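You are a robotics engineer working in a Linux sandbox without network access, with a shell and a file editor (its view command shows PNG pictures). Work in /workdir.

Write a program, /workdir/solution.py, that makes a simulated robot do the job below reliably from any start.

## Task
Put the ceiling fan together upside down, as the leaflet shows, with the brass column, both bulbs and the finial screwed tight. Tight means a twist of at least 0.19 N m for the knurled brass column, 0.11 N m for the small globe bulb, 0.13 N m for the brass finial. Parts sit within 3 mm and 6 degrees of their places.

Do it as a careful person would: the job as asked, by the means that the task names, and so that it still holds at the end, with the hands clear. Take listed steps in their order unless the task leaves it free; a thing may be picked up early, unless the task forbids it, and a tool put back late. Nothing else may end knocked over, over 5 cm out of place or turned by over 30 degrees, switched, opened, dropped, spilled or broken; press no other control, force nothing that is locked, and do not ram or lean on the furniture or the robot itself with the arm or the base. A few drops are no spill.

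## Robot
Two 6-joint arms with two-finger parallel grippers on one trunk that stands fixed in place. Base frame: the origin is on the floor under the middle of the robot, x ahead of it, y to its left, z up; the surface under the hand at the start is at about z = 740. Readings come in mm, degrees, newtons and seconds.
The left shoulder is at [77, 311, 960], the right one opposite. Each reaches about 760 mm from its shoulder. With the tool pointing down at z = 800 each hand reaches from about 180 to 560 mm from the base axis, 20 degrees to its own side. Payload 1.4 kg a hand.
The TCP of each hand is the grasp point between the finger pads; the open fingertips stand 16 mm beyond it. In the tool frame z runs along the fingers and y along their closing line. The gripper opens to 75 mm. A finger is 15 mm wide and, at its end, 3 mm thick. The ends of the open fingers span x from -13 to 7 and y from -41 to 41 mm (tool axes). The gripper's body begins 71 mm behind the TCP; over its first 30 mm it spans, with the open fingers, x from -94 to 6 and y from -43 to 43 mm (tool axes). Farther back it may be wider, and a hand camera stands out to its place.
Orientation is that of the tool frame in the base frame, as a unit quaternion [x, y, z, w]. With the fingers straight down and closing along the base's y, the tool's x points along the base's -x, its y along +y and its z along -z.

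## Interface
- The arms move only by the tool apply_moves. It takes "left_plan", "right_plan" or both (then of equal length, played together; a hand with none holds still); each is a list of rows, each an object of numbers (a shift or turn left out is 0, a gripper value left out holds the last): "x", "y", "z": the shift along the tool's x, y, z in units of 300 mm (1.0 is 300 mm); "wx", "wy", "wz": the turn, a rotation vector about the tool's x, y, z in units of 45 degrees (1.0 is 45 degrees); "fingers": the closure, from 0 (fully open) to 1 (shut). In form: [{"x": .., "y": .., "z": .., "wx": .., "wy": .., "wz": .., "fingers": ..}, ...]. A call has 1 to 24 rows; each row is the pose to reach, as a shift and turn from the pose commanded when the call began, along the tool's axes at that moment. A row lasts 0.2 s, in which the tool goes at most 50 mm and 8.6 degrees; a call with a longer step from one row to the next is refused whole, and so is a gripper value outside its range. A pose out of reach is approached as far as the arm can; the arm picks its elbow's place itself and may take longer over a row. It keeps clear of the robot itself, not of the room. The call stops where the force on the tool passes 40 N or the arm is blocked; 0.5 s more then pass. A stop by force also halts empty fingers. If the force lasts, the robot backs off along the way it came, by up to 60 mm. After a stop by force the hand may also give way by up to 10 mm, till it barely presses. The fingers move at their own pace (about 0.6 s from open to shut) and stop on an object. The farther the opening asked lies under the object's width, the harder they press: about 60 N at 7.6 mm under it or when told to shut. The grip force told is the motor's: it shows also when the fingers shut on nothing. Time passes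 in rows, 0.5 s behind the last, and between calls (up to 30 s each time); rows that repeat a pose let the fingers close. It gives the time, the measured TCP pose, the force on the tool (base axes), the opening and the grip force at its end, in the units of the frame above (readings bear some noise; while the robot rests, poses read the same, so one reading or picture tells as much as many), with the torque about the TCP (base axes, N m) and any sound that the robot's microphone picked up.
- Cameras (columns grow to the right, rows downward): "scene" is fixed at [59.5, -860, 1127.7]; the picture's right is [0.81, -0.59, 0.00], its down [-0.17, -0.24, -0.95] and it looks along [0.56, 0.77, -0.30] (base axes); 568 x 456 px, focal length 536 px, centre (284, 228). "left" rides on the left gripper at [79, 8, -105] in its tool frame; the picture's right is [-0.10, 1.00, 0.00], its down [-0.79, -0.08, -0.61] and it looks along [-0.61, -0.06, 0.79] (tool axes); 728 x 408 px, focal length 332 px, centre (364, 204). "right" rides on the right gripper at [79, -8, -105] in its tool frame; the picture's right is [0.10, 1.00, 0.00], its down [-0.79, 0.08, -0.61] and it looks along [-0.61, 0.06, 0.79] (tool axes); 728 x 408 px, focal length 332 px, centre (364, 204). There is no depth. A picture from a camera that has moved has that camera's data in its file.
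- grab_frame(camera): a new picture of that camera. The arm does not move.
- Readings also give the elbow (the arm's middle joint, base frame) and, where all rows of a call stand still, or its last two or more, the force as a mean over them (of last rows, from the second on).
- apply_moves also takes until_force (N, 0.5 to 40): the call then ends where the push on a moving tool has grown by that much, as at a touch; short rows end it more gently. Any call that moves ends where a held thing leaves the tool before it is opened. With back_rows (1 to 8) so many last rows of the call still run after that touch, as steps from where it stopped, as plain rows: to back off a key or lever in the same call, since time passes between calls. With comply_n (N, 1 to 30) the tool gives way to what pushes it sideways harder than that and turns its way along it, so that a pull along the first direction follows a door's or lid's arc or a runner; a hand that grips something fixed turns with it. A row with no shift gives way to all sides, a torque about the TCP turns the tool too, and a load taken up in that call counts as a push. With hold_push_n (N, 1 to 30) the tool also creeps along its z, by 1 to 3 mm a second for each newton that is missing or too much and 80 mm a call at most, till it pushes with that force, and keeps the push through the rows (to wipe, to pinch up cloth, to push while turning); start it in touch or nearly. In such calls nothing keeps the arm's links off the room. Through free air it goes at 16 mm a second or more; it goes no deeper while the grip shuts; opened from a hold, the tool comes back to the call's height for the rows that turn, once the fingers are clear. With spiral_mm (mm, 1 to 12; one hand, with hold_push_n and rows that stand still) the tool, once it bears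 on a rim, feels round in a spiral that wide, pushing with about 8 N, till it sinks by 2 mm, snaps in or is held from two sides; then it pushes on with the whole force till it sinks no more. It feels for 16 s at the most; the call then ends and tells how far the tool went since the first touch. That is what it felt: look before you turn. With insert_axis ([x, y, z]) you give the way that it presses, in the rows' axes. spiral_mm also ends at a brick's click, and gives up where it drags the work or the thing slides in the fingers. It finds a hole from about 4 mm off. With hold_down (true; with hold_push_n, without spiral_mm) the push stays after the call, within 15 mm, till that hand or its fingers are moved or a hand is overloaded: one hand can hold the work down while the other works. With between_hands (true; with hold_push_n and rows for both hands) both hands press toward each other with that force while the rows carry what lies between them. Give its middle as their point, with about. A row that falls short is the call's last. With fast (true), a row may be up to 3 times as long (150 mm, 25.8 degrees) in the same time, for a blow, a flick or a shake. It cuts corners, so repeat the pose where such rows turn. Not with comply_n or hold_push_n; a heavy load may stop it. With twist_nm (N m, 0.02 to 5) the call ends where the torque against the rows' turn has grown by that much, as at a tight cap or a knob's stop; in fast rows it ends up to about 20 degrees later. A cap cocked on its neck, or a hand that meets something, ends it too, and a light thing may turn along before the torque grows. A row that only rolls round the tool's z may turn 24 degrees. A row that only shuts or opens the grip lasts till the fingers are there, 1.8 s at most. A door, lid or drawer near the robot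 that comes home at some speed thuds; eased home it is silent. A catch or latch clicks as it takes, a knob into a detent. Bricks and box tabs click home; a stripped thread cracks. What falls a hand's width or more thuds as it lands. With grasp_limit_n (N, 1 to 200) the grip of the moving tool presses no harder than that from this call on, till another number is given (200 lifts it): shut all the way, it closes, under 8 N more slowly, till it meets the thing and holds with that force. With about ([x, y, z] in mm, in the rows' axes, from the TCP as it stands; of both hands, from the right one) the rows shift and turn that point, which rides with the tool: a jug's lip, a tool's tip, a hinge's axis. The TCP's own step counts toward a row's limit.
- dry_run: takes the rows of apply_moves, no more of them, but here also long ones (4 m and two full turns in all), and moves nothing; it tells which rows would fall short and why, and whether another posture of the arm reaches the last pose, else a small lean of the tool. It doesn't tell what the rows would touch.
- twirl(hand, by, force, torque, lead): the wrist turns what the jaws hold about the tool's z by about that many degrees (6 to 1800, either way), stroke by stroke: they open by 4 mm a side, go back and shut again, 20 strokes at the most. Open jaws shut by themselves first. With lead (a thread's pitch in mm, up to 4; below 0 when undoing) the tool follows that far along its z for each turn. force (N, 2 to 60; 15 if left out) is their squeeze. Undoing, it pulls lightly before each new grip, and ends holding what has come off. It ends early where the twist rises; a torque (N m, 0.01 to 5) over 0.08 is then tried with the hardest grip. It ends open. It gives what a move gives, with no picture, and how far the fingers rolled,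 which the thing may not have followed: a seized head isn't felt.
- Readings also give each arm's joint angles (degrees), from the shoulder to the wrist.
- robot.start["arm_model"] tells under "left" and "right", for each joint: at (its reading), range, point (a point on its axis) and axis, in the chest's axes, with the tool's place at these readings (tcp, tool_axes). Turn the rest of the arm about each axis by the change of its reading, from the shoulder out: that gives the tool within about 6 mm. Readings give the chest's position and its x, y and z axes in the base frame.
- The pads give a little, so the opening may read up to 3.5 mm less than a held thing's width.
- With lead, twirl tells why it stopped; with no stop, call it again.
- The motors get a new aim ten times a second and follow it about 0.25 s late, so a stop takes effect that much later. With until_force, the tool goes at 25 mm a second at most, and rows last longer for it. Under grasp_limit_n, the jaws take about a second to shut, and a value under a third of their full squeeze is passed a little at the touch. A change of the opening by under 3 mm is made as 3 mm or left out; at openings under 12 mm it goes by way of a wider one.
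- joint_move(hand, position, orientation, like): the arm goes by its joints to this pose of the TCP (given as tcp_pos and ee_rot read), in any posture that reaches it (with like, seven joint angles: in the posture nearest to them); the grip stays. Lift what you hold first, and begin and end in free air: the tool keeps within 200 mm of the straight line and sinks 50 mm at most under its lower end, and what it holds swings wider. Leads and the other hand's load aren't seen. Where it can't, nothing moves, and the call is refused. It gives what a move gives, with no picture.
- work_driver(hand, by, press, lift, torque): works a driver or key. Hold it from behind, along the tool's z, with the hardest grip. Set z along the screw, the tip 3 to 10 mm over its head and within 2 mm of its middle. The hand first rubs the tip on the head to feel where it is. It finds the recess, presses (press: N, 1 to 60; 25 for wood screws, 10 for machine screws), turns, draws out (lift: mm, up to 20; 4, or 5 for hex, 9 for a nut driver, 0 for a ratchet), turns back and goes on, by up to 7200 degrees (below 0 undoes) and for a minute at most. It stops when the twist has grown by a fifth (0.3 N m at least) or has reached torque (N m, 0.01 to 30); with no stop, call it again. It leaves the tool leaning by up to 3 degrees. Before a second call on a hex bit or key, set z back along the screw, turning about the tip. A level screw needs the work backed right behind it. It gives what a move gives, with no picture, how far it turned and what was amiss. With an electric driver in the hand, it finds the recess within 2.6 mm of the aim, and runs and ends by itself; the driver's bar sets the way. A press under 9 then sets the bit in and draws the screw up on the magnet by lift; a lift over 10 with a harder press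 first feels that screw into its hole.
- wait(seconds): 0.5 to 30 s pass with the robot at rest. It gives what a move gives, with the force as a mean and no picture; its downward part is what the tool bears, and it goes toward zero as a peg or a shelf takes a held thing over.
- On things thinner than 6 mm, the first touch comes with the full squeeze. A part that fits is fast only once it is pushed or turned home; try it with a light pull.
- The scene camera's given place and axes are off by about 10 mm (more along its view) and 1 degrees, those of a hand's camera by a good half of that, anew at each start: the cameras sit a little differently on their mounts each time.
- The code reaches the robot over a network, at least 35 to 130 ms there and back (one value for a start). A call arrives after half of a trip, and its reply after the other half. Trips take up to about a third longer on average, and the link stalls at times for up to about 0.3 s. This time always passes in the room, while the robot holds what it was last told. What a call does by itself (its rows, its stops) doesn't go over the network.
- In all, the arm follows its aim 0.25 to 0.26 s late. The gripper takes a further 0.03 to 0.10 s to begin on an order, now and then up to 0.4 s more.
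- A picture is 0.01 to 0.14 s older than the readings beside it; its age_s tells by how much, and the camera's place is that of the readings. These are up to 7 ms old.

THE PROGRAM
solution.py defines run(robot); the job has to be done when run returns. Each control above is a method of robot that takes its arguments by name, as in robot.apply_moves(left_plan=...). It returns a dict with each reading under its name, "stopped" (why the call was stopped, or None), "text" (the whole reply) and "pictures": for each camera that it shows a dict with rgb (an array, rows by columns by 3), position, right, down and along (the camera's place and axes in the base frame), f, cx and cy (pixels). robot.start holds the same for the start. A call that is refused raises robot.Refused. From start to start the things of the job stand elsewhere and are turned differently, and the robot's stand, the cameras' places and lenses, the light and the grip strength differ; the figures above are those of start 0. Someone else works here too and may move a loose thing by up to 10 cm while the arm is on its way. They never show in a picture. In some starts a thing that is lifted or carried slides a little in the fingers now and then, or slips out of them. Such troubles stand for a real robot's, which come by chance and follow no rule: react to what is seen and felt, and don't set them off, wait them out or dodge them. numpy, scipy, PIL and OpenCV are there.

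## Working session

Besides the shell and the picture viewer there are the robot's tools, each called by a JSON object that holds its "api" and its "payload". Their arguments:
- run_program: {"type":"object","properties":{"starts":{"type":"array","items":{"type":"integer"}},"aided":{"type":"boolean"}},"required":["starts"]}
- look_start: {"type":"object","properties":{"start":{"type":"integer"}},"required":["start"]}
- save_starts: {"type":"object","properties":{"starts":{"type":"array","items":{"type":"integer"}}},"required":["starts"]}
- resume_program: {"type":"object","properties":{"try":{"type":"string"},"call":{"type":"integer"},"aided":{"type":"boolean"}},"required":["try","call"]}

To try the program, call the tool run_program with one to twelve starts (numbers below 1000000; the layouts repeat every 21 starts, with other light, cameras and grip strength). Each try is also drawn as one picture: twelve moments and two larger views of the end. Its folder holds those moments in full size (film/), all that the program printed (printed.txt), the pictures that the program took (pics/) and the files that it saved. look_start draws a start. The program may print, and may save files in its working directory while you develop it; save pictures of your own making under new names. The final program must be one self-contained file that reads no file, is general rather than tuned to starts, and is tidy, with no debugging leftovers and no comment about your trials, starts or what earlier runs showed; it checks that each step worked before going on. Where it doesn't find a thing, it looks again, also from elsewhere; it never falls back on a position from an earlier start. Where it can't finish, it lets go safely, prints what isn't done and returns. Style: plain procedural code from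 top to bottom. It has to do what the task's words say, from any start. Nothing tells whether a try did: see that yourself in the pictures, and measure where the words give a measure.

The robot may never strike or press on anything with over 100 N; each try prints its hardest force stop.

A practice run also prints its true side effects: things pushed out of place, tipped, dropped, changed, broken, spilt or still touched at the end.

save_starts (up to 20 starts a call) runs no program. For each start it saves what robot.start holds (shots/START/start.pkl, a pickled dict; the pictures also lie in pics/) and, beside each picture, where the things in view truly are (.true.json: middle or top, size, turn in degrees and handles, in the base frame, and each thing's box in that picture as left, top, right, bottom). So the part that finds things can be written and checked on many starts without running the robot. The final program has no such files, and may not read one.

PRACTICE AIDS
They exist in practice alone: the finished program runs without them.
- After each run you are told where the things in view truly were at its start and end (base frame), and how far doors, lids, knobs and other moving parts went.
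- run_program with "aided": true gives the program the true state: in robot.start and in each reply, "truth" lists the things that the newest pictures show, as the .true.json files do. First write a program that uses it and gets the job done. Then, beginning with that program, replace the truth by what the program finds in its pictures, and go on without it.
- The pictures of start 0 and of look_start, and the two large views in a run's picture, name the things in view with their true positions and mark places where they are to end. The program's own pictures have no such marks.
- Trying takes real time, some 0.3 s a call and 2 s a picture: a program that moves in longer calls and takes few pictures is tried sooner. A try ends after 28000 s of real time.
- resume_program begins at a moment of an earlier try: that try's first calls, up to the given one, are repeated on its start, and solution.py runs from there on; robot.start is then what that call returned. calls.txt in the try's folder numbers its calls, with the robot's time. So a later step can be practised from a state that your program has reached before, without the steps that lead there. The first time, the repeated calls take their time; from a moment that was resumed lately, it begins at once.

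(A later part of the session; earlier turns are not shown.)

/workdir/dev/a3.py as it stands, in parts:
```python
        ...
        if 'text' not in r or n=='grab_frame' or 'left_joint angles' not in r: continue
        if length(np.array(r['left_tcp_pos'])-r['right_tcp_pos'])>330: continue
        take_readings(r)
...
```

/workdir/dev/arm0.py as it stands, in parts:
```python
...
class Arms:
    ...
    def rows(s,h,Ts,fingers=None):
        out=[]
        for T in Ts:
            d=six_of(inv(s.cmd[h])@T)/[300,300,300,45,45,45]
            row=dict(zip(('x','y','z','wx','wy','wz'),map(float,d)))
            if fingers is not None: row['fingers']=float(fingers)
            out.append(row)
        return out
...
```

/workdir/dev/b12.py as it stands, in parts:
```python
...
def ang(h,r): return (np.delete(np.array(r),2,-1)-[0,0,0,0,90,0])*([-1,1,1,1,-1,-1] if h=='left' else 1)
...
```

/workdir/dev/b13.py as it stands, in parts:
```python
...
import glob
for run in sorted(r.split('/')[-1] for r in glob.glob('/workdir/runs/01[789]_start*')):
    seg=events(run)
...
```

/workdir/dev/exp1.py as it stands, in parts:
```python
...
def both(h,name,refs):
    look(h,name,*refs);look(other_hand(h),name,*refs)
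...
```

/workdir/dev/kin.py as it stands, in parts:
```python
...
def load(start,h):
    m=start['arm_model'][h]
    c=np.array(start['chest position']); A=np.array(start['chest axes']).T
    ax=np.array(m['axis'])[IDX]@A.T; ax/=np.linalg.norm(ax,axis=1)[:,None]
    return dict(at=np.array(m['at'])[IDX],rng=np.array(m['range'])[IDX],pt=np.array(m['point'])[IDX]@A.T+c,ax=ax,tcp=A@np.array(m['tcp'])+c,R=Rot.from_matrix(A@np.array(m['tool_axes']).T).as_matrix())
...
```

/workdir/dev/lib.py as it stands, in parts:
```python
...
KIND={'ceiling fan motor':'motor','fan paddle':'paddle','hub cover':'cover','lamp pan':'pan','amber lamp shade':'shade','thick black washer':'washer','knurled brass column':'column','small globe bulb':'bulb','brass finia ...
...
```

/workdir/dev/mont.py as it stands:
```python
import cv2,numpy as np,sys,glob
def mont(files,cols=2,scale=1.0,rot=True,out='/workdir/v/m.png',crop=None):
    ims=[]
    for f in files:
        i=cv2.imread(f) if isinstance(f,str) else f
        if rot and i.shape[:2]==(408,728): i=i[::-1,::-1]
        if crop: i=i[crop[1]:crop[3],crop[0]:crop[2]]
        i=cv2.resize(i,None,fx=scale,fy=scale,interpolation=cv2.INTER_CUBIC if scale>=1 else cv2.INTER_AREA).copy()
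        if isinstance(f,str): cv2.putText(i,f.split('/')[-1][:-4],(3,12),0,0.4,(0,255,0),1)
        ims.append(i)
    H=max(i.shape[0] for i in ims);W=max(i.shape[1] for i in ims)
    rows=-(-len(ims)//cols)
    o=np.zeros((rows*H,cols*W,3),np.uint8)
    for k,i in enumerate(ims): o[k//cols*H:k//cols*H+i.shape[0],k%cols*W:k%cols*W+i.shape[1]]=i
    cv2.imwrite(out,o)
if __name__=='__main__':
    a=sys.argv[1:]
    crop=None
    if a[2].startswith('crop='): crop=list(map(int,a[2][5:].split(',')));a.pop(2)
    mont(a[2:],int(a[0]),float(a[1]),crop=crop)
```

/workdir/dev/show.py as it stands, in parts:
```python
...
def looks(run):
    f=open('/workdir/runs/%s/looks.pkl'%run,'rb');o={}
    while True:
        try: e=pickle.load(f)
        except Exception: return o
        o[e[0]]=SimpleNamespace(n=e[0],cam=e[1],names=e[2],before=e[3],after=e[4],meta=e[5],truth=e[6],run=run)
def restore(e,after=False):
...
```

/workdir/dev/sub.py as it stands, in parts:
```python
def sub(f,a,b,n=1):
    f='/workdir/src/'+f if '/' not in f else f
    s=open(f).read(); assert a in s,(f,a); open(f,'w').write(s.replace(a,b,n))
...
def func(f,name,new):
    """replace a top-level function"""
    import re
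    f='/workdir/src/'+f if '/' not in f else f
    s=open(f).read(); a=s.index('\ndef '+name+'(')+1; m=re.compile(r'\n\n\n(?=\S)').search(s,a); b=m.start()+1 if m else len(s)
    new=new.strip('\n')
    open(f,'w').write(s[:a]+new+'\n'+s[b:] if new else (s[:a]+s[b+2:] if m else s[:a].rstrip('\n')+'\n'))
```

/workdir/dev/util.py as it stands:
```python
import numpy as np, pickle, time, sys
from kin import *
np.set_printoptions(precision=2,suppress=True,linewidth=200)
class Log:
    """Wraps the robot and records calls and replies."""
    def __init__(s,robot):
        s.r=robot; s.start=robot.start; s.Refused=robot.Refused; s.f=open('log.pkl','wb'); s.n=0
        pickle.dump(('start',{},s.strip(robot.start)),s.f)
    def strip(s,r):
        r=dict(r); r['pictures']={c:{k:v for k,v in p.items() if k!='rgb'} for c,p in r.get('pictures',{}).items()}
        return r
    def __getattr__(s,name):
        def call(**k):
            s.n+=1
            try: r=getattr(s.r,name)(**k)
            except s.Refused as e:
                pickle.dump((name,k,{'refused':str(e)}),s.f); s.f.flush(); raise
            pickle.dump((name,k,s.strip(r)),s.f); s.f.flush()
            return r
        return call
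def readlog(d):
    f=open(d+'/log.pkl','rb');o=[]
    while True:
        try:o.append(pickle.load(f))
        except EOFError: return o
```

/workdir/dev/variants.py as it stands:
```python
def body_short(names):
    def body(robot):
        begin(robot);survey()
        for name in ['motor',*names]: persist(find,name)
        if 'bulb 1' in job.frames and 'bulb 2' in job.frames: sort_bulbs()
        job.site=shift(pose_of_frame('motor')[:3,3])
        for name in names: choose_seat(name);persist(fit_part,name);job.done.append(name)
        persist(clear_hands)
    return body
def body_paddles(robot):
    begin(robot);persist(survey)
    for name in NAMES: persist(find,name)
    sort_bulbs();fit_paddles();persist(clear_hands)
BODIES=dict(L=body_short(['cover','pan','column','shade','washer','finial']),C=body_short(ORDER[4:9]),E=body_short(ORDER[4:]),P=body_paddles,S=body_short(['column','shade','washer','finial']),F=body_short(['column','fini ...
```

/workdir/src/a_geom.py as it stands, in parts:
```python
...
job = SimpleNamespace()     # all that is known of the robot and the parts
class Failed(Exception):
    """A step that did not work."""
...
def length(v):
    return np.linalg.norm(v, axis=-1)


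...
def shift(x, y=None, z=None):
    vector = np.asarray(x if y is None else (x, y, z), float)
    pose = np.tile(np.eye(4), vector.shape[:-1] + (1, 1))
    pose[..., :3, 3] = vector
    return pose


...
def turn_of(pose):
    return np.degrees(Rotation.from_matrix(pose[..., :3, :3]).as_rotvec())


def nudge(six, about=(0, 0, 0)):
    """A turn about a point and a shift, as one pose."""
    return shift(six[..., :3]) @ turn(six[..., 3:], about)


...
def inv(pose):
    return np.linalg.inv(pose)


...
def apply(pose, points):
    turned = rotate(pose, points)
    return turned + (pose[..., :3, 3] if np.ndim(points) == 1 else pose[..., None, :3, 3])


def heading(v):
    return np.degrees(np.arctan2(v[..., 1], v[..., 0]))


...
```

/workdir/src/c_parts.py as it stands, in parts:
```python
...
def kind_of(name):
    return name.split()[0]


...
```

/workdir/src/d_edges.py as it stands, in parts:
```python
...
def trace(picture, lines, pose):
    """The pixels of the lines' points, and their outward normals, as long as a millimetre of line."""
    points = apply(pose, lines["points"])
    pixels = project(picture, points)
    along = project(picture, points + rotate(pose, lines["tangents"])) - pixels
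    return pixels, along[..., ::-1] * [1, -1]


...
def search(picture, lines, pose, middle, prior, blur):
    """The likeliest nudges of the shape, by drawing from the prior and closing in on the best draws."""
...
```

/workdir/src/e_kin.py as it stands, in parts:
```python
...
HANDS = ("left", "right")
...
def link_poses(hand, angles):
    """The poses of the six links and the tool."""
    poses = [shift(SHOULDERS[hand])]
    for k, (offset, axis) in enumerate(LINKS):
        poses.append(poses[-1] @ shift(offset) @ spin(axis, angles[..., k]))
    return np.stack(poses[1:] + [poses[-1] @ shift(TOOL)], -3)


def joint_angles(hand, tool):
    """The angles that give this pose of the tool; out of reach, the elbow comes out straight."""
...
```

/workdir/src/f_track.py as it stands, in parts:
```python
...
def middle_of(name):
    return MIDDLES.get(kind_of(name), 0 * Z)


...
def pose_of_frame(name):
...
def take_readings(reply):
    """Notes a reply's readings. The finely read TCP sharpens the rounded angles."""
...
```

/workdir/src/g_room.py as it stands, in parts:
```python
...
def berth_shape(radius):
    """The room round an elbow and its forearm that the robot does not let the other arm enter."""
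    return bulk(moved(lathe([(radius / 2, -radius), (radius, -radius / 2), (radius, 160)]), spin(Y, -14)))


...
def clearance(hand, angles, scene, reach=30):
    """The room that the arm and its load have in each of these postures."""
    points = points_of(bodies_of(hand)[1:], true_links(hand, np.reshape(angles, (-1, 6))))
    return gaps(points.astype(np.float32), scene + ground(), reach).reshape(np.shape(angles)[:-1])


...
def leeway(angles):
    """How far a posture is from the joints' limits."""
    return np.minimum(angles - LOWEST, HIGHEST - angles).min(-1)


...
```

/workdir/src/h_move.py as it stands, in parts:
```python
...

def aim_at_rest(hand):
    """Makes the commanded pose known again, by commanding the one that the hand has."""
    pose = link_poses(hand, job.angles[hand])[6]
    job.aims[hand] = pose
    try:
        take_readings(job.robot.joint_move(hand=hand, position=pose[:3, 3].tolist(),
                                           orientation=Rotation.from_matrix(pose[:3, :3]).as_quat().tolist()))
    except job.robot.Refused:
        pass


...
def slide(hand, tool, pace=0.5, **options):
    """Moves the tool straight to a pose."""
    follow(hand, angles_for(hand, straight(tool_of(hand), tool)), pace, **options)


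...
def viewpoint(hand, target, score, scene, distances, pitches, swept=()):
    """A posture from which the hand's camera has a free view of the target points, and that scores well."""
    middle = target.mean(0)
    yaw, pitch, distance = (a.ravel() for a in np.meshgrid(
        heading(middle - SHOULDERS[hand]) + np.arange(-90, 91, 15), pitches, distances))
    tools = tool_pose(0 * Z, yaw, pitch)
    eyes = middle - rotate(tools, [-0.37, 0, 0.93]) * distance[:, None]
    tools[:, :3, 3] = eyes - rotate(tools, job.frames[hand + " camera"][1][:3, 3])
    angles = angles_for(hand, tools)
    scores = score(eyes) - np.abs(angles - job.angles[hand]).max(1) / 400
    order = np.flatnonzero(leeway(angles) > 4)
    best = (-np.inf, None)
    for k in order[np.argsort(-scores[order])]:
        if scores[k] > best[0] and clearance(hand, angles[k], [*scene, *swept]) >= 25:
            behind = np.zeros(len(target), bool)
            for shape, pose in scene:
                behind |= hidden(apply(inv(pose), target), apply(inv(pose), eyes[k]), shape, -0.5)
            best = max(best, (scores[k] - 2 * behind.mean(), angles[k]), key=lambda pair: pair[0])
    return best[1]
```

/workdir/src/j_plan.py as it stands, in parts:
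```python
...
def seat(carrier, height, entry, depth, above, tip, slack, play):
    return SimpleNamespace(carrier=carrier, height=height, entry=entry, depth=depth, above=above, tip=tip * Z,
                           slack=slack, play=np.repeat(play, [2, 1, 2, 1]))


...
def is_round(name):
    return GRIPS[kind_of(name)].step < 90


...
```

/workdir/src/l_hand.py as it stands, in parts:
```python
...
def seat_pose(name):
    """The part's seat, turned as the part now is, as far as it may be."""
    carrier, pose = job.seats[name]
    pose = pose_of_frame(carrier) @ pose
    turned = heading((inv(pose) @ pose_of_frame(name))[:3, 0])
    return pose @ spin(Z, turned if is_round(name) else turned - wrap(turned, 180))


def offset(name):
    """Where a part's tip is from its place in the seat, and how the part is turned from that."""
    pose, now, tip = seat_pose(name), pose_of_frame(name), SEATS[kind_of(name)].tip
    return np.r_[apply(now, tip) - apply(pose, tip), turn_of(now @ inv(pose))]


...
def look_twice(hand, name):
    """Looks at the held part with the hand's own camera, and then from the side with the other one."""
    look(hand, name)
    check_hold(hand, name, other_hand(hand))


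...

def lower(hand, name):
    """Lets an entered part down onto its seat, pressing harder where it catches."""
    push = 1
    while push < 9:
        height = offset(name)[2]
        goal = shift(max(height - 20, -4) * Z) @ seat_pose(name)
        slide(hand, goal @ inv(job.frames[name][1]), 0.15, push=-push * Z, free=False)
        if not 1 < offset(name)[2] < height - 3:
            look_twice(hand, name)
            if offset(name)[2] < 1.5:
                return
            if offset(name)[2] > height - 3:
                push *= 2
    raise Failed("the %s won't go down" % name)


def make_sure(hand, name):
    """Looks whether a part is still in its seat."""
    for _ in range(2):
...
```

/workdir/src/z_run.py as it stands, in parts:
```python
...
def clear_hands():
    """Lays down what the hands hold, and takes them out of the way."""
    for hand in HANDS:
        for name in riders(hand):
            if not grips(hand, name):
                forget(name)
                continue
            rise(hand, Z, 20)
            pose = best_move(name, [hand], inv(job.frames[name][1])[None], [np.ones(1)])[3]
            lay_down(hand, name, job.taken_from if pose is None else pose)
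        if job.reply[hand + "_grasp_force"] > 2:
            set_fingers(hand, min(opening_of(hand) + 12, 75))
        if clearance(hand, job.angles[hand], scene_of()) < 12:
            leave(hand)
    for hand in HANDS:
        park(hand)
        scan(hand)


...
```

```bash
cd /workdir/dev; cat > b14.py <<'EOF'
from b12 import *
run,h,t0,t1=sys.argv[1],sys.argv[2],float(sys.argv[3]),float(sys.argv[4])
f=open('/workdir/runs/%s/log.pkl'%run,'rb');aim=None;last=0
while True:
    try: n,k,r=pickle.load(f)
    except Exception: break
    if n=='joint_move' and k['hand']==h:
        aim=shift(np.array(k['position']));aim[:3,:3]=Rotation.from_quat(k['orientation']).as_matrix()
    if 'left_tcp_pos' not in r: continue
    if n=='apply_moves' and h+'_plan' in k:
        p=k[h+'_plan'];rows=np.array([aim@nudge(np.array([q.get(c,0) for c in('x','y','z','wx','wy','wz')])*[300,300,300,45,45,45]) for q in p]);aim=rows[-1]
        if t0<=r['t']<=t1:
            a=ang(h,r[h+'_joint angles']);T=link_poses(h,a)[6];J=joint_angles(h,rows)
            extra=[l for l in r['text'].split('\n') if not re.match(r'(t|left_\w+|right_\w+|left_joint angles|right_joint angles|chest \w+|\w+_mean force):',l) and l.strip()]
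            print('%.1f n%d dt%.1f'%(r['t'],len(p),r['t']-last-.2*len(p)),(aim-T)[:3,3].round(),turn_of(aim@inv(T)).round(1),'q',a.round().astype(int),'lee %.1f'%leeway(J).min(),'F%.0f'%length(np.array(r[h+'_contact_force'])),extra or '')
    last=r['t']
EOF
python b14.py 018_start85 left 400 625 | cut -c1-170 | tail -22; echo;  python b14.py 019_start92 left 290 440 | cut -c1-170
```

```text
549.8 n10 dt0.6 [ 2. -0.  4.] [-0.2 -0.7 -0.1] q [-32  22  96  18  12  12] lee 69.0 F2 ["left joints allow a turn about the tool's z of: [100.0, -130.0]"]
553.5 n1 dt0.6 [ 2. -0.  4.] [-0.2 -0.6 -0.1] q [-32  22  96  18  12  12] lee 70.3 F1 ["left joints allow a turn about the tool's z of: [100.0, -130.0]"]
557.5 n17 dt0.6 [-0. -1. -0.] [-0.2 -0.4  0. ] q [-2 47 74 72  1 -2] lee 15.1 F1 ["left joints allow a turn about the tool's z of: [120.0, -120.0]"]
560.2 n8 dt1.1 [ 3. -2.  3.] [ 0.  -0.6 -0.2] q [-2 47 84 60  1 -3] lee 19.9 F1 ["left joints allow a turn about the tool's z of: [120.0, -120.0]"]
562.3 n6 dt0.9 [ 2. -0.  3.] [-0.  -0.3  0.2] q [-2 50 82 60  1 -3] lee 26.2 F1 ["left joints allow a turn about the tool's z of: [120.0, -120.0]"]
563.5 n1 dt1.0 [ 2. -0.  3.] [ 0.1 -0.3  0. ] q [-2 50 82 60  1 -3] lee 27.0 F2 ["left joints allow a turn about the tool's z of: [120.0, -120.0]"]
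565.7 n8 dt0.6 [2. 1. 2.] [-0.  -0.4  0.1] q [-2 46 79 68  1 -3] lee 19.3 F1 ["left joints allow a turn about the tool's z of: [120.0, -120.0]"]
571.0 n20 dt1.3 [ 2. -1.  7.] [-0.2 -1.3 -0.8] q [ -18   42   69   63   16 -106] lee 9.8 F2 ["left joints allow a turn about the tool's z of: [230.0, -10.0]"]
579.6 n6 dt1.1 [ 4. -1.  4.] [-0.3 -0.7 -0. ] q [ -19   43   70   59   12 -107] lee 10.5 F2 ["left joints allow a turn about the tool's z of: [80.0, -10.0]"]
582.8 n10 dt1.2 [ 2. -0.  6.] [-0.3 -0.7 -0.1] q [ -19   44   70   60   12 -106] lee 10.1 F2 ["left joints allow a turn about the tool's z of: [80.0, -10.0]"]
586.0 n9 dt1.4 [2. 0. 5.] [-0.1 -0.5 -0. ] q [ -19   44   70   60   12 -106] lee 11.8 F1 ["left joints allow a turn about the tool's z of: [80.0, -10.0]"]
588.4 n9 dt0.6 [ 2. -1.  6.] [-0.4 -0.5 -0. ] q [ -19   44   70   60   12 -106] lee 11.8 F2 ["left joints allow a turn about the tool's z of: [80.0, -10.0]"]
590.7 n9 dt0.5 [ 4. -1.  6.] [-0.4 -1.1 -0. ] q [ -19   44   70   61   12 -106] lee 11.8 F2 ["left joints allow a turn about the tool's z of: [80.0, -10.0]"]
593.1 n9 dt0.6 [ 3. -1.  6.] [-0.4 -0.8 -0. ] q [ -19   44   70   60   12 -106] lee 11.8 F2 ["left joints allow a turn about the tool's z of: [80.0, -10.0]"]
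595.3 n8 dt0.6 [2. 0. 5.] [-0.1 -0.4  0. ] q [ -19   46   70   60   12 -106] lee 11.8 F1 ["left joints allow a turn about the tool's z of: [80.0, -10.0]"]
598.2 n8 dt1.3 [ 1.  3. -4.] [ 1.7 -1.1  0.2] q [ -18   46   72   57   14 -106] lee 11.8 F4 ["left joints allow a turn about the tool's z of: [80.0, -10.0]"]
600.0 n6 dt0.6 [ 2.  2. -4.] [ 1.5 -0.2  0.3] q [ -19   46   74   56   13 -106] lee 11.2 F2 ["left joints allow a turn about the tool's z of: [90.0, -10.0]"]
602.5 n6 dt1.3 [-1.  3. -8.] [2.  0.3 0.1] q [ -19   46   74   56   13 -106] lee 11.4 F3 ["left joints allow a turn about the tool's z of: [90.0, -10.0]"]
605.0 n6 dt1.3 [ -4.   6. -16.] [3.2 1.2 0. ] q [ -19   46   74   56   13 -106] lee 11.3 F4 ["left joints allow a turn about the tool's z of: [80.0, -10.0]"]
607.6 n1 dt2.4 [ -5.   7. -18.] [ 3.7  1.4 -0. ] q [ -19   46   74   56   13 -106] lee 11.9 F0 ["left hand out of reach, approached as far as the arm can: row 1 (row 1: t
610.5 n9 dt1.1 [ 3. -6.  4.] [2.6 1.  0. ] q [ -17   40   72   60   16 -104] lee 12.8 F0 ["left joints allow a turn about the tool's z of: [230.0, -10.0]"]
616.4 n19 dt2.1 [  4. -12.  21.] [3.2 0.8 0.5] q [ 16  -6 104  70   6  15] lee 12.6 F1 ["left joints allow a turn about the tool's z of: [110.0, -140.0]"]

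313.6 n5 dt1.1 [2. 1. 2.] [ 0.1 -0.8  0.6] q [10 -2 97 76  1  9] lee 12.0 F1 ["left joints allow a turn about the tool's z of: [110.0, -130.0]", 'stops so far: 2']
342.4 n20 dt1.6 [9. 3. 5.] [ 0.1 -1.1  0.7] q [-61  37  97   6 -55 -46] lee 14.9 F1 ["left joints allow a turn about the tool's z of: [170.0, -70.0]", 'stops so far: 2']
377.6 n1 dt0.5 [9. 3. 5.] [ 0.2 -1.   0.7] q [-61  37  97   6 -55 -46] lee 32.3 F1 ["left joints allow a turn about the tool's z of: [170.0, -70.0]", 'stops so far: 2']
382.1 n18 dt0.9 [ 5.  5. -3.] [ 0.4 -0.   1.2] q [-34  24  94  16   6   5] lee 36.9 F2 ["left joints allow a turn about the tool's z of: [110.0, -120.0]", 'stops so far: 
387.5 n7 dt4.0 [9. 1. 8.] [-0.  -1.4  0.5] q [-34  30  97  10   6   4] lee 73.4 F1 ["left joints allow a turn about the tool's z of: [110.0, -120.0]", 'stops so far: 2']
389.7 n6 dt1.0 [ 9. -2.  8.] [-0.2 -1.3  0.3] q [-34  32  97   8   6   4] lee 72.5 F2 ["left joints allow a turn about the tool's z of: [110.0, -120.0]", 'stops so far: 2
391.5 n5 dt0.8 [ 8. -2.  7.] [-0.2 -1.2  0.1] q [-34  32  97   8   6   4] lee 72.0 F1 ["left joints allow a turn about the tool's z of: [110.0, -120.0]", 'stops so far: 2
393.4 n5 dt0.9 [ 5. -0.  4.] [-0.  -0.8  0.3] q [-34  32  96   8   6   4] lee 71.6 F1 ["left joints allow a turn about the tool's z of: [110.0, -120.0]", 'stops so far: 2
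394.6 n1 dt1.0 [ 4. -2.  4.] [-0.3 -0.6 -0.3] q [-34  32  96   8   5   4] lee 72.9 F3 ["left joints allow a turn about the tool's z of: [110.0, -120.0]", 'stops so far: 2
396.9 n9 dt0.5 [19.  2. 37.] [-1.5 -5.2 -0.5] q [-32  32  97   8  12  11] lee 72.4 F10 ["left joints allow a turn about the tool's z of: [100.0, -130.0]", 'stops so far: 
398.7 n6 dt0.6 [6. 1. 5.] [-0.3 -0.9  0.1] q [-33  32  97   8  12  11] lee 74.1 F3 ["left joints allow a turn about the tool's z of: [110.0, -130.0]", 'stops so far: 2']
400.8 n6 dt0.9 [48. 22. 50.] [ -0.1 -10.4   4.9] q [-32  32  97   8  12  11] lee 70.5 F11 ["left joints allow a turn about the tool's z of: [100.0, -130.0]", 'stops so fa
402.5 n6 dt0.5 [9. 3. 5.] [-0.  -1.2  0.8] q [-33  32  97   8  13  11] lee 73.9 F2 ["left joints allow a turn about the tool's z of: [110.0, -130.0]", 'stops so far: 2']
403.8 n1 dt1.1 [9. 3. 5.] [-0.  -1.2  0.8] q [-33  32  97   8  13  11] lee 74.0 F1 ["left joints allow a turn about the tool's z of: [110.0, -130.0]", 'stops so far: 2']
406.4 n10 dt0.6 [6. 3. 5.] [-0.  -0.7  0.4] q [-32  24  95  18  13  12] lee 69.1 F1 ["left joints allow a turn about the tool's z of: [110.0, -130.0]", 'stops so far: 2']
409.9 n1 dt3.3 [6. 3. 4.] [-0.  -0.6  0.4] q [-33  24  95  18  13  12] lee 70.2 F1 ["left joints allow a turn about the tool's z of: [110.0, -130.0]", 'stops so far: 2']
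413.9 n17 dt0.6 [4. 1. 4.] [ 0.1 -1.   0.8] q [ 1 38 91 67  0 -1] lee 19.6 F0 ["left joints allow a turn about the tool's z of: [120.0, -120.0]", 'stops so far: 2']
416.4 n7 dt1.1 [8. 0. 4.] [ 0.2 -1.2  0.5] q [ 1 39 99 56  0 -1] lee 26.4 F1 ["left joints allow a turn about the tool's z of: [120.0, -120.0]", 'stops so far: 2']
418.4 n6 dt0.8 [8. 2. 3.] [ 0.3 -1.   0.6] q [  1  41 100  52   0  -1] lee 34.7 F1 ["left joints allow a turn about the tool's z of: [120.0, -120.0]", 'stops so far: 2']
420.3 n5 dt0.9 [6. 2. 4.] [ 0.2 -1.   0.3] q [ 1 42 99 53  0 -2] lee 34.1 F1 ["left joints allow a turn about the tool's z of: [120.0, -120.0]", 'stops so far: 2']
422.2 n5 dt0.9 [6. 2. 4.] [ 0.1 -0.9  0.3] q [ 1 42 99 53  0 -2] lee 34.0 F1 ["left joints allow a turn about the tool's z of: [120.0, -120.0]", 'stops so far: 2']
423.4 n1 dt1.0 [6. 0. 4.] [-0.2 -1.   0.5] q [ 1 42 99 53  0 -2] lee 34.6 F1 ["left joints allow a turn about the tool's z of: [120.0, -120.0]", 'stops so far: 2']
425.6 n8 dt0.6 [6. 0. 5.] [ 0.  -1.   0.3] q [ 1 37 97 60  0 -1] lee 26.4 F2 ["left joints allow a turn about the tool's z of: [120.0, -120.0]", 'stops so far: 2']
430.7 n19 dt1.3 [ 8.  2. 12.] [-0.1 -1.6 -0.2] q [ -19   45   66   66   13 -105] lee 10.4 F3 ["left joints allow a turn about the tool's z of: [90.0, -10.0]", 'stops so f
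439.3 n6 dt1.0 [8. 2. 9.] [-0.3 -1.4  0.4] q [ -20   46   66   63   10 -106] lee 11.3 F2 ["left joints allow a turn about the tool's z of: [70.0, -10.0]", 'stops so far: 
```

```bash
cd /workdir/dev; sed -i "s/if not re.match(r'(t|/if 'allow a turn' not in l and not re.match(r'(t|/" b14.py; python b14.py 018_start85 left 607 608;  python b14.py 019_start92 left 130 345 | cut -c1-130; grep -n "STOPPED" ../runs/019_start92/trace.txt ../runs/018_start89/trace.txt ../runs/018_start88/trace.txt | cut -c1-110 | head -20; cat > b15.py <<'EOF'
import pickle,glob,re,collections
C=collections.Counter()
for f in sorted(glob.glob('/workdir/runs/01[89]_start*/log.pkl')):
    F=open(f,'rb')
    while True:
        try: n,k,r=pickle.load(F)
        except Exception: break
        for l in (r.get('text','') if isinstance(r,dict) else str(r)).split('\n'):
            if l.strip() and not re.match(r'(t|left_\w+|right_\w+|left_joint angles|right_joint angles|chest \w+|\w+_mean force):',l): C[n+': '+re.sub(r'-?[\d.]+','#',l)[:200]]+=1
for k,v in C.most_common(30): print(v,k)
EOF
python b15.py
```

```text
607.6 n1 dt2.4 [ -5.   7. -18.] [ 3.7  1.4 -0. ] q [ -19   46   74   56   13 -106] lee 11.9 F0 ["left hand out of reach, approached as far as the arm can: row 1 (row 1: the arm can't take that pose from this posture; short by 0.0 mm and 4.0 degrees)"]
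147.9 n5 dt3.3 [0. 1. 2.] [ 0.2 -0.2 -0. ] q [10 -2 97 76  1  9] lee 12.0 F2 
205.0 n20 dt1.6 [2. 2. 1.] [ 0.4 -0.3  0.1] q [-60  37  98   5 -56 -46] lee 15.3 F1 ['stops so far: 1']
247.0 n1 dt0.8 [1. 2. 0.] [ 0.4 -0.2 -0. ] q [-60  37  97   5 -56 -46] lee 32.1 F1 ['stops so far: 1']
251.3 n17 dt0.9 [1. 1. 4.] [-0.2 -0.4  0.7] q [-34  24  96  16   4   3] lee 40.7 F1 ['stops so far: 1']
259.4 n7 dt6.7 [1. 0. 0.] [ 0.1 -0.5 -0.1] q [-34  28  98  10   4   2] lee 75.5 F1 ['stops so far: 1']
261.5 n6 dt0.9 [ 3. -2.  6.] [-0.2 -0.9 -0.2] q [-34  31  99   7   4   2] lee 75.8 F1 ['stops so far: 1']
263.4 n5 dt0.9 [ 1. -1.  3.] [ 0.  -0.6 -0.1] q [-34  31  98   7   4   2] lee 74.9 F0 ['stops so far: 1']
264.6 n1 dt1.0 [ 0. -1.  3.] [-0.1 -0.5 -0.3] q [-34  31  98   7   3   2] lee 75.9 F2 ['stops so far: 1']
270.0 n24 dt0.6 [24. -4. 39.] [-3.5 -8.4  5.7] q [-43  41  79  32 -34 -48] lee 47.9 F9 ['stops so far: 1']
274.4 n19 dt0.6 [17.  2. 40.] [-1.  -7.9  1.5] q [-44  61  39  75 -43 -84] lee 14.6 F6 ['stops so far: 1']
275.9 n5 dt0.5 [ 1. -0.  2.] [-0.2 -0.5  0.1] q [-44  61  39  75 -43 -84] lee 13.9 F4 ['stops so far: 1']
277.7 n1 dt1.6 [2. 1. 2.] [-0.2 -0.5  0.2] q [-44  61  39  75 -43 -84] lee 13.9 F1 ['stops so far: 1']
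280.1 n9 dt0.6 [-1. -1.  2.] [-0.1 -0.2 -0.1] q [-45  64  27  85 -43 -85] lee 2.0 F2 ['stops so far: 1']
288.7 n20 dt4.6 [3. 1. 2.] [ 0.2 -0.7  0.6] q [10 -3 97 76  1  9] lee 7.8 F1 ['stops so far: 1']
313.6 n5 dt1.1 [2. 1. 2.] [ 0.1 -0.8  0.6] q [10 -2 97 76  1  9] lee 12.0 F1 ['stops so far: 2']
342.4 n20 dt1.6 [9. 3. 5.] [ 0.1 -1.1  0.7] q [-61  37  97   6 -55 -46] lee 14.9 F1 ['stops so far: 2']
../runs/019_start92/trace.txt:55: 172.5  STOPPED stopped in row 8 (right hand): the arm was blocked; the comma
../runs/019_start92/trace.txt:122: 305.3  STOPPED stopped in row 11 (right hand): the arm was blocked; the com
../runs/019_start92/trace.txt:241: 507.8  STOPPED stopped in row 19 (right hand): the arm was blocked; the com
../runs/019_start92/trace.txt:352: 734.9  STOPPED stopped in row 9 (left hand): the arm was blocked; the comma
../runs/019_start92/trace.txt:356: 740.4  STOPPED stopped in row 8 (left hand): the arm was blocked; the comma
../runs/019_start92/trace.txt:360: 745.9  STOPPED stopped in row 9 (left hand): the arm was blocked; the comma
../runs/019_start92/trace.txt:364: 751.5  STOPPED stopped in row 9 (left hand): the arm was blocked; the comma
../runs/018_start89/trace.txt:66: 174.3  STOPPED stopped in row 11 (right hand): the held thing left the tool;
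../runs/018_start89/trace.txt:141: 326.2  STOPPED stopped in row 12 (right hand): the arm was blocked; the com
../runs/018_start89/trace.txt:195: 416.1  STOPPED stopped in row 6 (right hand): the held thing left the tool;
../runs/018_start88/trace.txt:109: 263.1  STOPPED stopped in row 12 (right hand): the arm was blocked; the com
../runs/018_start88/trace.txt:130: 304.9   STOPPED stopped in row 7 (right hand): the held thing left the tool
../runs/018_start88/trace.txt:145: 331.6  STOPPED stopped in row 7 (left hand): the arm was blocked; the comma
../runs/018_start88/trace.txt:438: 875.7   STOPPED stopped in row 8 (left hand): the held thing left the tool;
../runs/018_start88/trace.txt:760:1542.1   STOPPED stopped in row 6 (left hand): the held thing left the tool;
7902 grab_frame: taken
6949 apply_moves: right joints allow a turn about the tool's z of: [#, #]
5124 apply_moves: left joints allow a turn about the tool's z of: [#, #]
3758 apply_moves: stops so far: #
27 joint_move: stops so far: #
11 apply_moves: stopped in row # (right hand): the arm was blocked; the commanded pose is now the measured one
11 apply_moves: stopped in row # (left hand): the arm was blocked; the commanded pose is now the measured one
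6 wait: stops so far: #
4 apply_moves: stopped in row # (right hand): the held thing left the tool; the commanded pose is now the measured one
3 apply_moves: stopped in row # (left hand): the held thing left the tool; the commanded pose is now the measured one
2 apply_moves: heard: thud
2 apply_moves: right hand out of reach, approached as far as the arm can: row # (row #: the arm would meet the other arm; short by # mm and # degrees)
1 apply_moves: left hand out of reach, approached as far as the arm can: row # (row #: the arm can't take that pose from this posture; short by # mm and # degrees)
1 apply_moves: left hand out of reach, approached as far as the arm can: row # (row #: the arm would meet the other arm; short by # mm and # degrees)
```

```bash
cd /workdir; tail -n2 dev/b6_0.txt dev/b6_1.txt; cat dev/sub.py; cp -r src old/src_0330
grep -n "berth" src/*.py dev/fake.py dev/hooks.py | cut -c1-140; grep -n "def joint_move" -A12 dev/fake.py
```

```text
==> dev/b6_0.txt <==
018_start88 178
018_start90 225

==> dev/b6_1.txt <==
018_start89 177
018_start93 226
def sub(f,a,b,n=1):
    f='/workdir/src/'+f if '/' not in f else f
    s=open(f).read(); assert a in s,(f,a); open(f,'w').write(s.replace(a,b,n))
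def cut(f,start,end,new):
    """replace from start up to (not including) end; end None = file end"""
    f='/workdir/src/'+f if '/' not in f else f
    s=open(f).read(); a=s.index(start); b=len(s) if end is None else s.index(end,a+1); open(f,'w').write(s[:a]+new+s[b:])
def func(f,name,new):
    """replace a top-level function"""
    import re
    f='/workdir/src/'+f if '/' not in f else f
    s=open(f).read(); a=s.index('\ndef '+name+'(')+1; m=re.compile(r'\n\n\n(?=\S)').search(s,a); b=m.start()+1 if m else len(s)
    new=new.strip('\n')
    open(f,'w').write(s[:a]+new+'\n'+s[b:] if new else (s[:a]+s[b+2:] if m else s[:a].rstrip('\n')+'\n'))
src/g_room.py:25:def berth_shape(radius):
src/g_room.py:33:    return [(shape, links[link] @ pose) for shape, link, pose in bodies_of(hand)] + [(berth_shape(job.berth), links[2])]
src/h_move.py:47:            job.berth += 10 * ("other arm" in job.reply["text"])
src/z_run.py:144:    job.more_lead, job.berth, job.missed = {hand: np.zeros((2, 6)) for hand in HANDS}, 78, []
```

```bash
cd /workdir/dev; grep -n "like" arm0.py | head -3; cat > b16.py <<'EOF'
from lib import *
import glob,re
for run in sorted(r.split('/')[-1] for r in glob.glob('/workdir/runs/01[789]_start*')):
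    F=open('/workdir/runs/%s/log.pkl'%run,'rb');last={};out=[];tcp=[]
    while True:
        try: n,k,r=pickle.load(F)
        except Exception: break
        if not isinstance(r,dict): continue
        if 'left_tcp_pos' in r: tcp.append((r['t'],np.array([r['left_tcp_pos'],r['right_tcp_pos']])));t=r['t']
        for x in r.get('truth',[]):
            kind=KIND.get(x['name'])
            if not kind or kind=='board': continue
            c=np.array(x['centre']);known=last.setdefault(kind,[])
            hit=[q for q in known if length(q[1]-c)<8]
            if hit: hit[0][0]=t;hit[0][1]=c;continue
            if len(known)>={'bulb':2,'paddle':4}.get(kind,1) and c[2]<(840 if kind=='motor' else 806):
                q=min(known,key=lambda q:length(q[1]-c))
                near=min([length(p-q[1]).min() for tt,p in tcp if tt>=q[0]-1]+[999])
                if near>(110 if kind in('motor','paddle') else 60) and length(q[1]-c)<130 and q[1][2]<840: out.append('%s %.0f-%.0f s %s->%s near %.0f'%(kind,q[0],t,q[1][:2].astype(int),c[:2].astype(int),near))
                known.remove(q) if False else None;known[[id(z) for z in known].index(id(q))]=[t,c]
            elif len(known)<{'bulb':2,'paddle':4}.get(kind,1): known.append([t,c])
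            else:
                q=min(known,key=lambda q:length(q[1]-c));q[0]=t;q[1]=c
    print(run,out)
EOF
python b16.py 2>&1 | grep -v "\[\]" | cut -c1-250
```

```text
017_start66 ['bulb 318-323 s [ 394 -433]->[ 481 -396] near 110', 'bulb 323-323 s [ 394 -433]->[ 481 -396] near 110', 'bulb 323-326 s [ 394 -433]->[ 485 -397] near 105', 'bulb 326-327 s [ 394 -433]->[ 483 -396] near 101', 'bulb 327-328 s [ 394 -433]->
017_start74 ['bulb 96-96 s [ 452 -252]->[ 403 -299] near 95', 'bulb 96-96 s [ 452 -252]->[ 403 -299] near 95', 'bulb 98-98 s [ 452 -252]->[ 406 -300] near 85', 'bulb 100-100 s [ 452 -252]->[ 406 -300] near 83', 'bulb 101-101 s [ 452 -252]->[ 405 -300
017_start75 ['finial 591-594 s [ 354 -392]->[ 338 -363] near 72']
017_start79 ['bulb 289-289 s [ 392 -430]->[ 469 -403] near 99', 'bulb 289-289 s [ 392 -430]->[ 469 -403] near 99', 'bulb 291-291 s [ 392 -430]->[ 470 -403] near 92', 'bulb 293-293 s [ 392 -430]->[ 469 -402] near 90', 'bulb 294-294 s [ 392 -430]->[ 46
018_start104 ['finial 1356-1360 s [ 429 -359]->[ 333 -381] near 67']
018_start85 ['bulb 276-282 s [ 386 -440]->[ 484 -395] near 113', 'bulb 282-282 s [ 386 -440]->[ 484 -395] near 113', 'bulb 282-284 s [ 386 -440]->[ 485 -395] near 105', 'bulb 284-286 s [ 386 -440]->[ 485 -396] near 105', 'bulb 286-286 s [ 386 -440]->
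018_start89 ['bulb 597-600 s [ 389 -427]->[ 474 -517] near 131', 'bulb 600-601 s [ 389 -427]->[ 473 -517] near 130', 'bulb 601-602 s [ 389 -427]->[ 472 -517] near 130', 'bulb 602-604 s [ 389 -427]->[ 472 -517] near 130', 'bulb 604-605 s [ 389 -427]->
018_start93 ['bulb 127-127 s [ 391 -431]->[ 391 -314] near 122', 'bulb 127-127 s [ 391 -431]->[ 391 -314] near 122', 'bulb 130-130 s [ 391 -431]->[ 392 -314] near 117', 'bulb 132-132 s [ 391 -431]->[ 389 -314] near 117', 'bulb 133-133 s [ 391 -431]->
018_start98 ['bulb 300-300 s [780 -58]->[782 -68] near 82']
019_start103 ['bulb 276-280 s [ 394 -444]->[ 451 -381] near 101', 'bulb 280-280 s [ 394 -444]->[ 451 -381] near 101', 'bulb 280-283 s [ 394 -444]->[ 449 -380] near 93', 'bulb 283-285 s [ 394 -444]->[ 447 -379] near 91', 'bulb 285-286 s [ 394 -444]->[
019_start109 ['shade 88-92 s [ 743 -467]->[ 754 -475] near 185']
019_start115 ['bulb 441-441 s [ 411 -412]->[ 474 -507] near 122', 'bulb 441-441 s [ 411 -412]->[ 474 -507] near 122', 'bulb 443-443 s [ 411 -412]->[ 475 -508] near 118', 'bulb 445-445 s [ 411 -412]->[ 475 -508] near 117', 'bulb 446-446 s [ 411 -412]-
019_start119 ['bulb 281-281 s [ 407 -424]->[ 449 -423] near 69', 'bulb 281-281 s [ 407 -424]->[ 449 -423] near 69', 'bulb 293-293 s [ 407 -424]->[ 449 -421] near 72', 'bulb 293-293 s [ 449 -421]->[ 407 -424] near 71', 'bulb 293-293 s [ 407 -424]->[ 4
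019_start86 ['bulb 266-266 s [ 395 -321]->[ 453 -342] near 71', 'bulb 266-266 s [ 395 -321]->[ 453 -342] near 71', 'bulb 278-278 s [ 395 -321]->[ 451 -340] near 70', 'bulb 278-278 s [ 451 -340]->[ 395 -321] near 67', 'bulb 278-278 s [ 395 -321]->[ 45
019_start87 ['bulb 103-103 s [ 434 -298]->[ 416 -422] near 144', 'bulb 105-105 s [ 434 -298]->[ 414 -421] near 142', 'bulb 106-106 s [ 434 -298]->[ 414 -421] near 142', 'bulb 108-108 s [ 434 -298]->[ 414 -421] near 142', 'bulb 109-109 s [ 434 -298]->
019_start95 ['bulb 242-242 s [ 452 -252]->[ 445 -368] near 109', 'bulb 242-242 s [ 452 -252]->[ 445 -368] near 109', 'bulb 245-245 s [ 452 -252]->[ 443 -368] near 100', 'bulb 247-247 s [ 452 -252]->[ 441 -369] near 100', 'bulb 248-248 s [ 452 -252]->
```

```bash
cd /workdir/dev; cat > b17.py <<'EOF'
from show import *
import glob,re
for run in sorted(r.split('/')[-1] for r in glob.glob('/workdir/runs/01[89]_start*')):
    T=open('/workdir/runs/%s/trace.txt'%run).read().split('\n');L=None;n=0
    for l in T:
        m=re.search(r'#(\d+) [LR]',l)
        if m: n=int(m[1])
        m=re.search(r'FAILED in \w+ : the (.*?) (lies otherwise|is not where)',l)
        if m and (run[:3]=='019' or m[2][0]=='i'):
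            L=L or looks(run);name=m[1];e=L[n]
            if name not in e.before['frames']: continue
            restore(e,False);W=pose_of_frame(name);c=apply(W,middle_of(name));ax=2 if is_round(name) else 0
            restore(e,True);V=pose_of_frame(name) if name in job.frames else None
            hist=[]
            for k in range(1,n+3):
                tr=sorted([t for t in L[k].truth if KIND.get(t['name'])==kind_of(name)],key=lambda t:length(np.array(t['centre'])-c))[:1] if k in L else []
                if tr and (not hist or length(np.array(tr[0]['centre'])-hist[-1][1])>3) and length(np.array(tr[0]['centre'])-c)<115: hist.append((k,np.array(tr[0]['centre'])))
            print(run[-3:],l.split()[0],'#%d'%n,name,m[2][:6],'was',c[:2].round(),'h%.0f'%heading(W[:3,ax]),'now',V is not None and (apply(V,middle_of(name))[:2].round(),round(heading(V[:3,ax]))),'truth',[(k,*map(int,p[:2])) for k,p in hist[-3:]])
EOF
python b17.py 2>&1 | cut -c1-200 | sed 's/array//;s/np.float64//g' | grep -v "^t97\|^t94"
```

```text
104 1360.0 #332 finial is not was [ 425. -359.] h-8 now False truth [(52, 428, -363), (53, 429, -360), (332, 333, -381)]
104 1420.9 #347 finial is not was [ 332. -377.] h110 now False truth [(52, 428, -363), (53, 429, -360), (332, 333, -381)]
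104 1447.8 #354 finial is not was [ 335. -379.] h-90 now False truth [(52, 428, -363), (53, 429, -360), (332, 333, -381)]
104 1476.2 #361 finial is not was [ 335. -378.] h-90 now False truth [(52, 428, -363), (53, 429, -360), (332, 333, -381)]
t85 1575.3 #365 washer is not was [ 511. -405.] h-120 now False truth [(83, 520, -409), (84, 516, -406), (313, 458, -451)]
t96 275.3 #56 motor is not was [478. -12.] h-37 now (([478., -12.]), -37) truth [(1, 515, 1), (28, 487, -6), (53, 499, -3)]
t96 295.2 #60 motor is not was [478. -11.] h-37 now (([478., -11.]), -37) truth [(1, 515, 1), (28, 487, -6), (53, 499, -3)]
t96 312.2 #64 motor is not was [478. -11.] h-37 now (([478., -11.]), -37) truth [(1, 515, 1), (28, 487, -6), (53, 499, -3)]
t96 329.9 #68 motor is not was [478. -11.] h-37 now (([478., -11.]), -37) truth [(1, 515, 1), (28, 487, -6), (53, 499, -3)]
t96 346.4 #72 motor is not was [478. -11.] h-37 now (([478., -11.]), -37) truth [(1, 515, 1), (28, 487, -6), (53, 499, -3)]
100 95.6 #21 bulb 1 is not was [ 672. -197.] h158 now (([ 672., -197.]), 158) truth [(19, 675, -210), (21, 667, -207), (22, 660, -206)]
100 116.2 #26 bulb 1 is not was [ 663. -190.] h159 now (([ 663., -190.]), 159) truth [(22, 660, -206), (26, 701, -249), (27, 701, -254)]
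100 130.7 #29 bulb 1 is not was [ 663. -190.] h159 now False truth [(22, 660, -206), (26, 701, -249), (27, 701, -254)]
102 428.1 #97 bulb 1 is not was [ 685. -211.] h-116 now (([ 685., -211.]), -116) truth [(1, 684, -196)]
102 1075.4 #244 bulb 1 lies o was [ 441. -473.] h-33 now (([ 446., -474.]), -104) truth [(106, 441, -461), (107, 446, -463)]
102 1367.0 #304 shade lies o was [ 778. -461.] h-156 now (([ 788., -461.]), 2) truth [(1, 776, -456)]
109 1473.2 #352 finial lies o was [ 352. -264.] h-39 now (([ 350., -257.]), 121) truth [(1, 358, -269)]
115 412.5 #92 bulb 2 lies o was [ 679. -257.] h178 now (([ 674., -260.]), 35) truth [(1, 663, -262)]
119 240.5 #54 bulb 1 lies o was [709. -39.] h170 now (([708., -40.]), 128) truth [(1, 723, -42)]
t87 333.9 #78 cover is not was [558. 141.] h-130 now (([558., 141.]), -130) truth [(1, 566, 141)]
t95 1317.6 #308 washer lies o was [392. 345.] h92 now (([451., 312.]), 171) truth [(22, 404, 343), (23, 400, 345), (131, 459, 313)]
```

```bash
cd /workdir/dev; cat > e1.py <<'EOF'
from sub import *
func('h_move.py','aim_at_rest','''
def aim_at_rest():
    """Makes the commanded poses known again, by commanding those that the hands have. A stop changes both."""
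    for hand in HANDS:
        pose = job.aims[hand] = link_poses(hand, job.angles[hand])[6]
        with suppress(job.robot.Refused):
            take_readings(job.robot.joint_move(hand=hand, position=pose[:3, 3].tolist(),
                                               orientation=Rotation.from_matrix(pose[:3, :3]).as_quat().tolist()))
''')
sub('h_move.py','''            job.berth += 10 * ("other arm" in job.reply["text"])
            aim_at_rest(hand)
''','''            job.berth += 12 * ("other arm" in job.reply["text"])
            aim_at_rest()
''')
sub('z_run.py','''    for hand in HANDS:
        aim_at_rest(hand)
''','''    aim_at_rest()
''')
sub('z_run.py','for hand in HANDS}, 78, []','for hand in HANDS}, 0, []')
sub('g_room.py','berth_shape(job.berth)','berth_shape(78 + job.berth)')
sub('h_move.py','''        if scores[k] > best[0] and clearance(hand, angles[k], [*scene, *swept]) >= 25:
''','''        if scores[k] > best[0] and clearance(hand, angles[k], [*scene, *swept], 99) >= 25 + job.berth:
''')
func('l_hand.py','lower','''
def lower(hand, name):
    """Lets an entered part down onto its seat.

    Where it catches, it is pushed harder and in shorter steps, as an arm that lags presses sideways too.
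    """
    push = 1
    while push < 9:
        height = offset(name)[2]
        goal = shift(max(height - 20 / push ** 1.5, -4) * Z) @ seat_pose(name)
        slide(hand, goal @ inv(job.frames[name][1]), 0.15, push=-push * Z, free=False)
        if not 1 < offset(name)[2] < height - 3:
            look_twice(hand, name)
            if offset(name)[2] < 1.5:
                return
        push = 1 if offset(name)[2] < height - 3 else 2 * push
    raise Failed("the %s won't go down" % name)
''')
EOF
python e1.py; grep -n "suppress" ../src/a_geom.py; sed -n 1,200p fake.py | grep -n "def \|class " ; tail -n1 b6_0.txt b6_1.txt
```

```text
1:from contextlib import suppress
5:def note(*a):
9:def drive(hand,angles,push=0*Z,twist=0.,free=True):
18:def set_fingers(hand,opening,squeeze=200): job.reply[hand+'_opening']=opening or GRIPS[kind_of(CUR[0])].width-1;job.reply[hand+'_grasp_force']=0 if opening else 20;CLOCK[0]+=1.4
19:def pause(s=.5): pass
20:def picture_from(h): return None
21:def sight(*a,**k): return good
22:def seek(*a): pass
23:def check_hold(*a): pass
24:def tighten(h,n,w,b):
26:def bites(h,n): swing(h,n,-SWING);return True
28:def approach(h,n,g): CUR[0]=n;_approach(h,n,g)
30:def sink(h,n,d):
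32:def wrapf(name,post=None):
34:    def g(*a,**k):
50:def watch(h,n,p):
60:    def run(r):
63:def explain(h,n,g):
71:    def best_fitting_grasp(n):
76:def take(h,n,g):
83:    def begin(robot): pass
==> b6_0.txt <==
018_start94 268

==> b6_1.txt <==
018_start96 263
```

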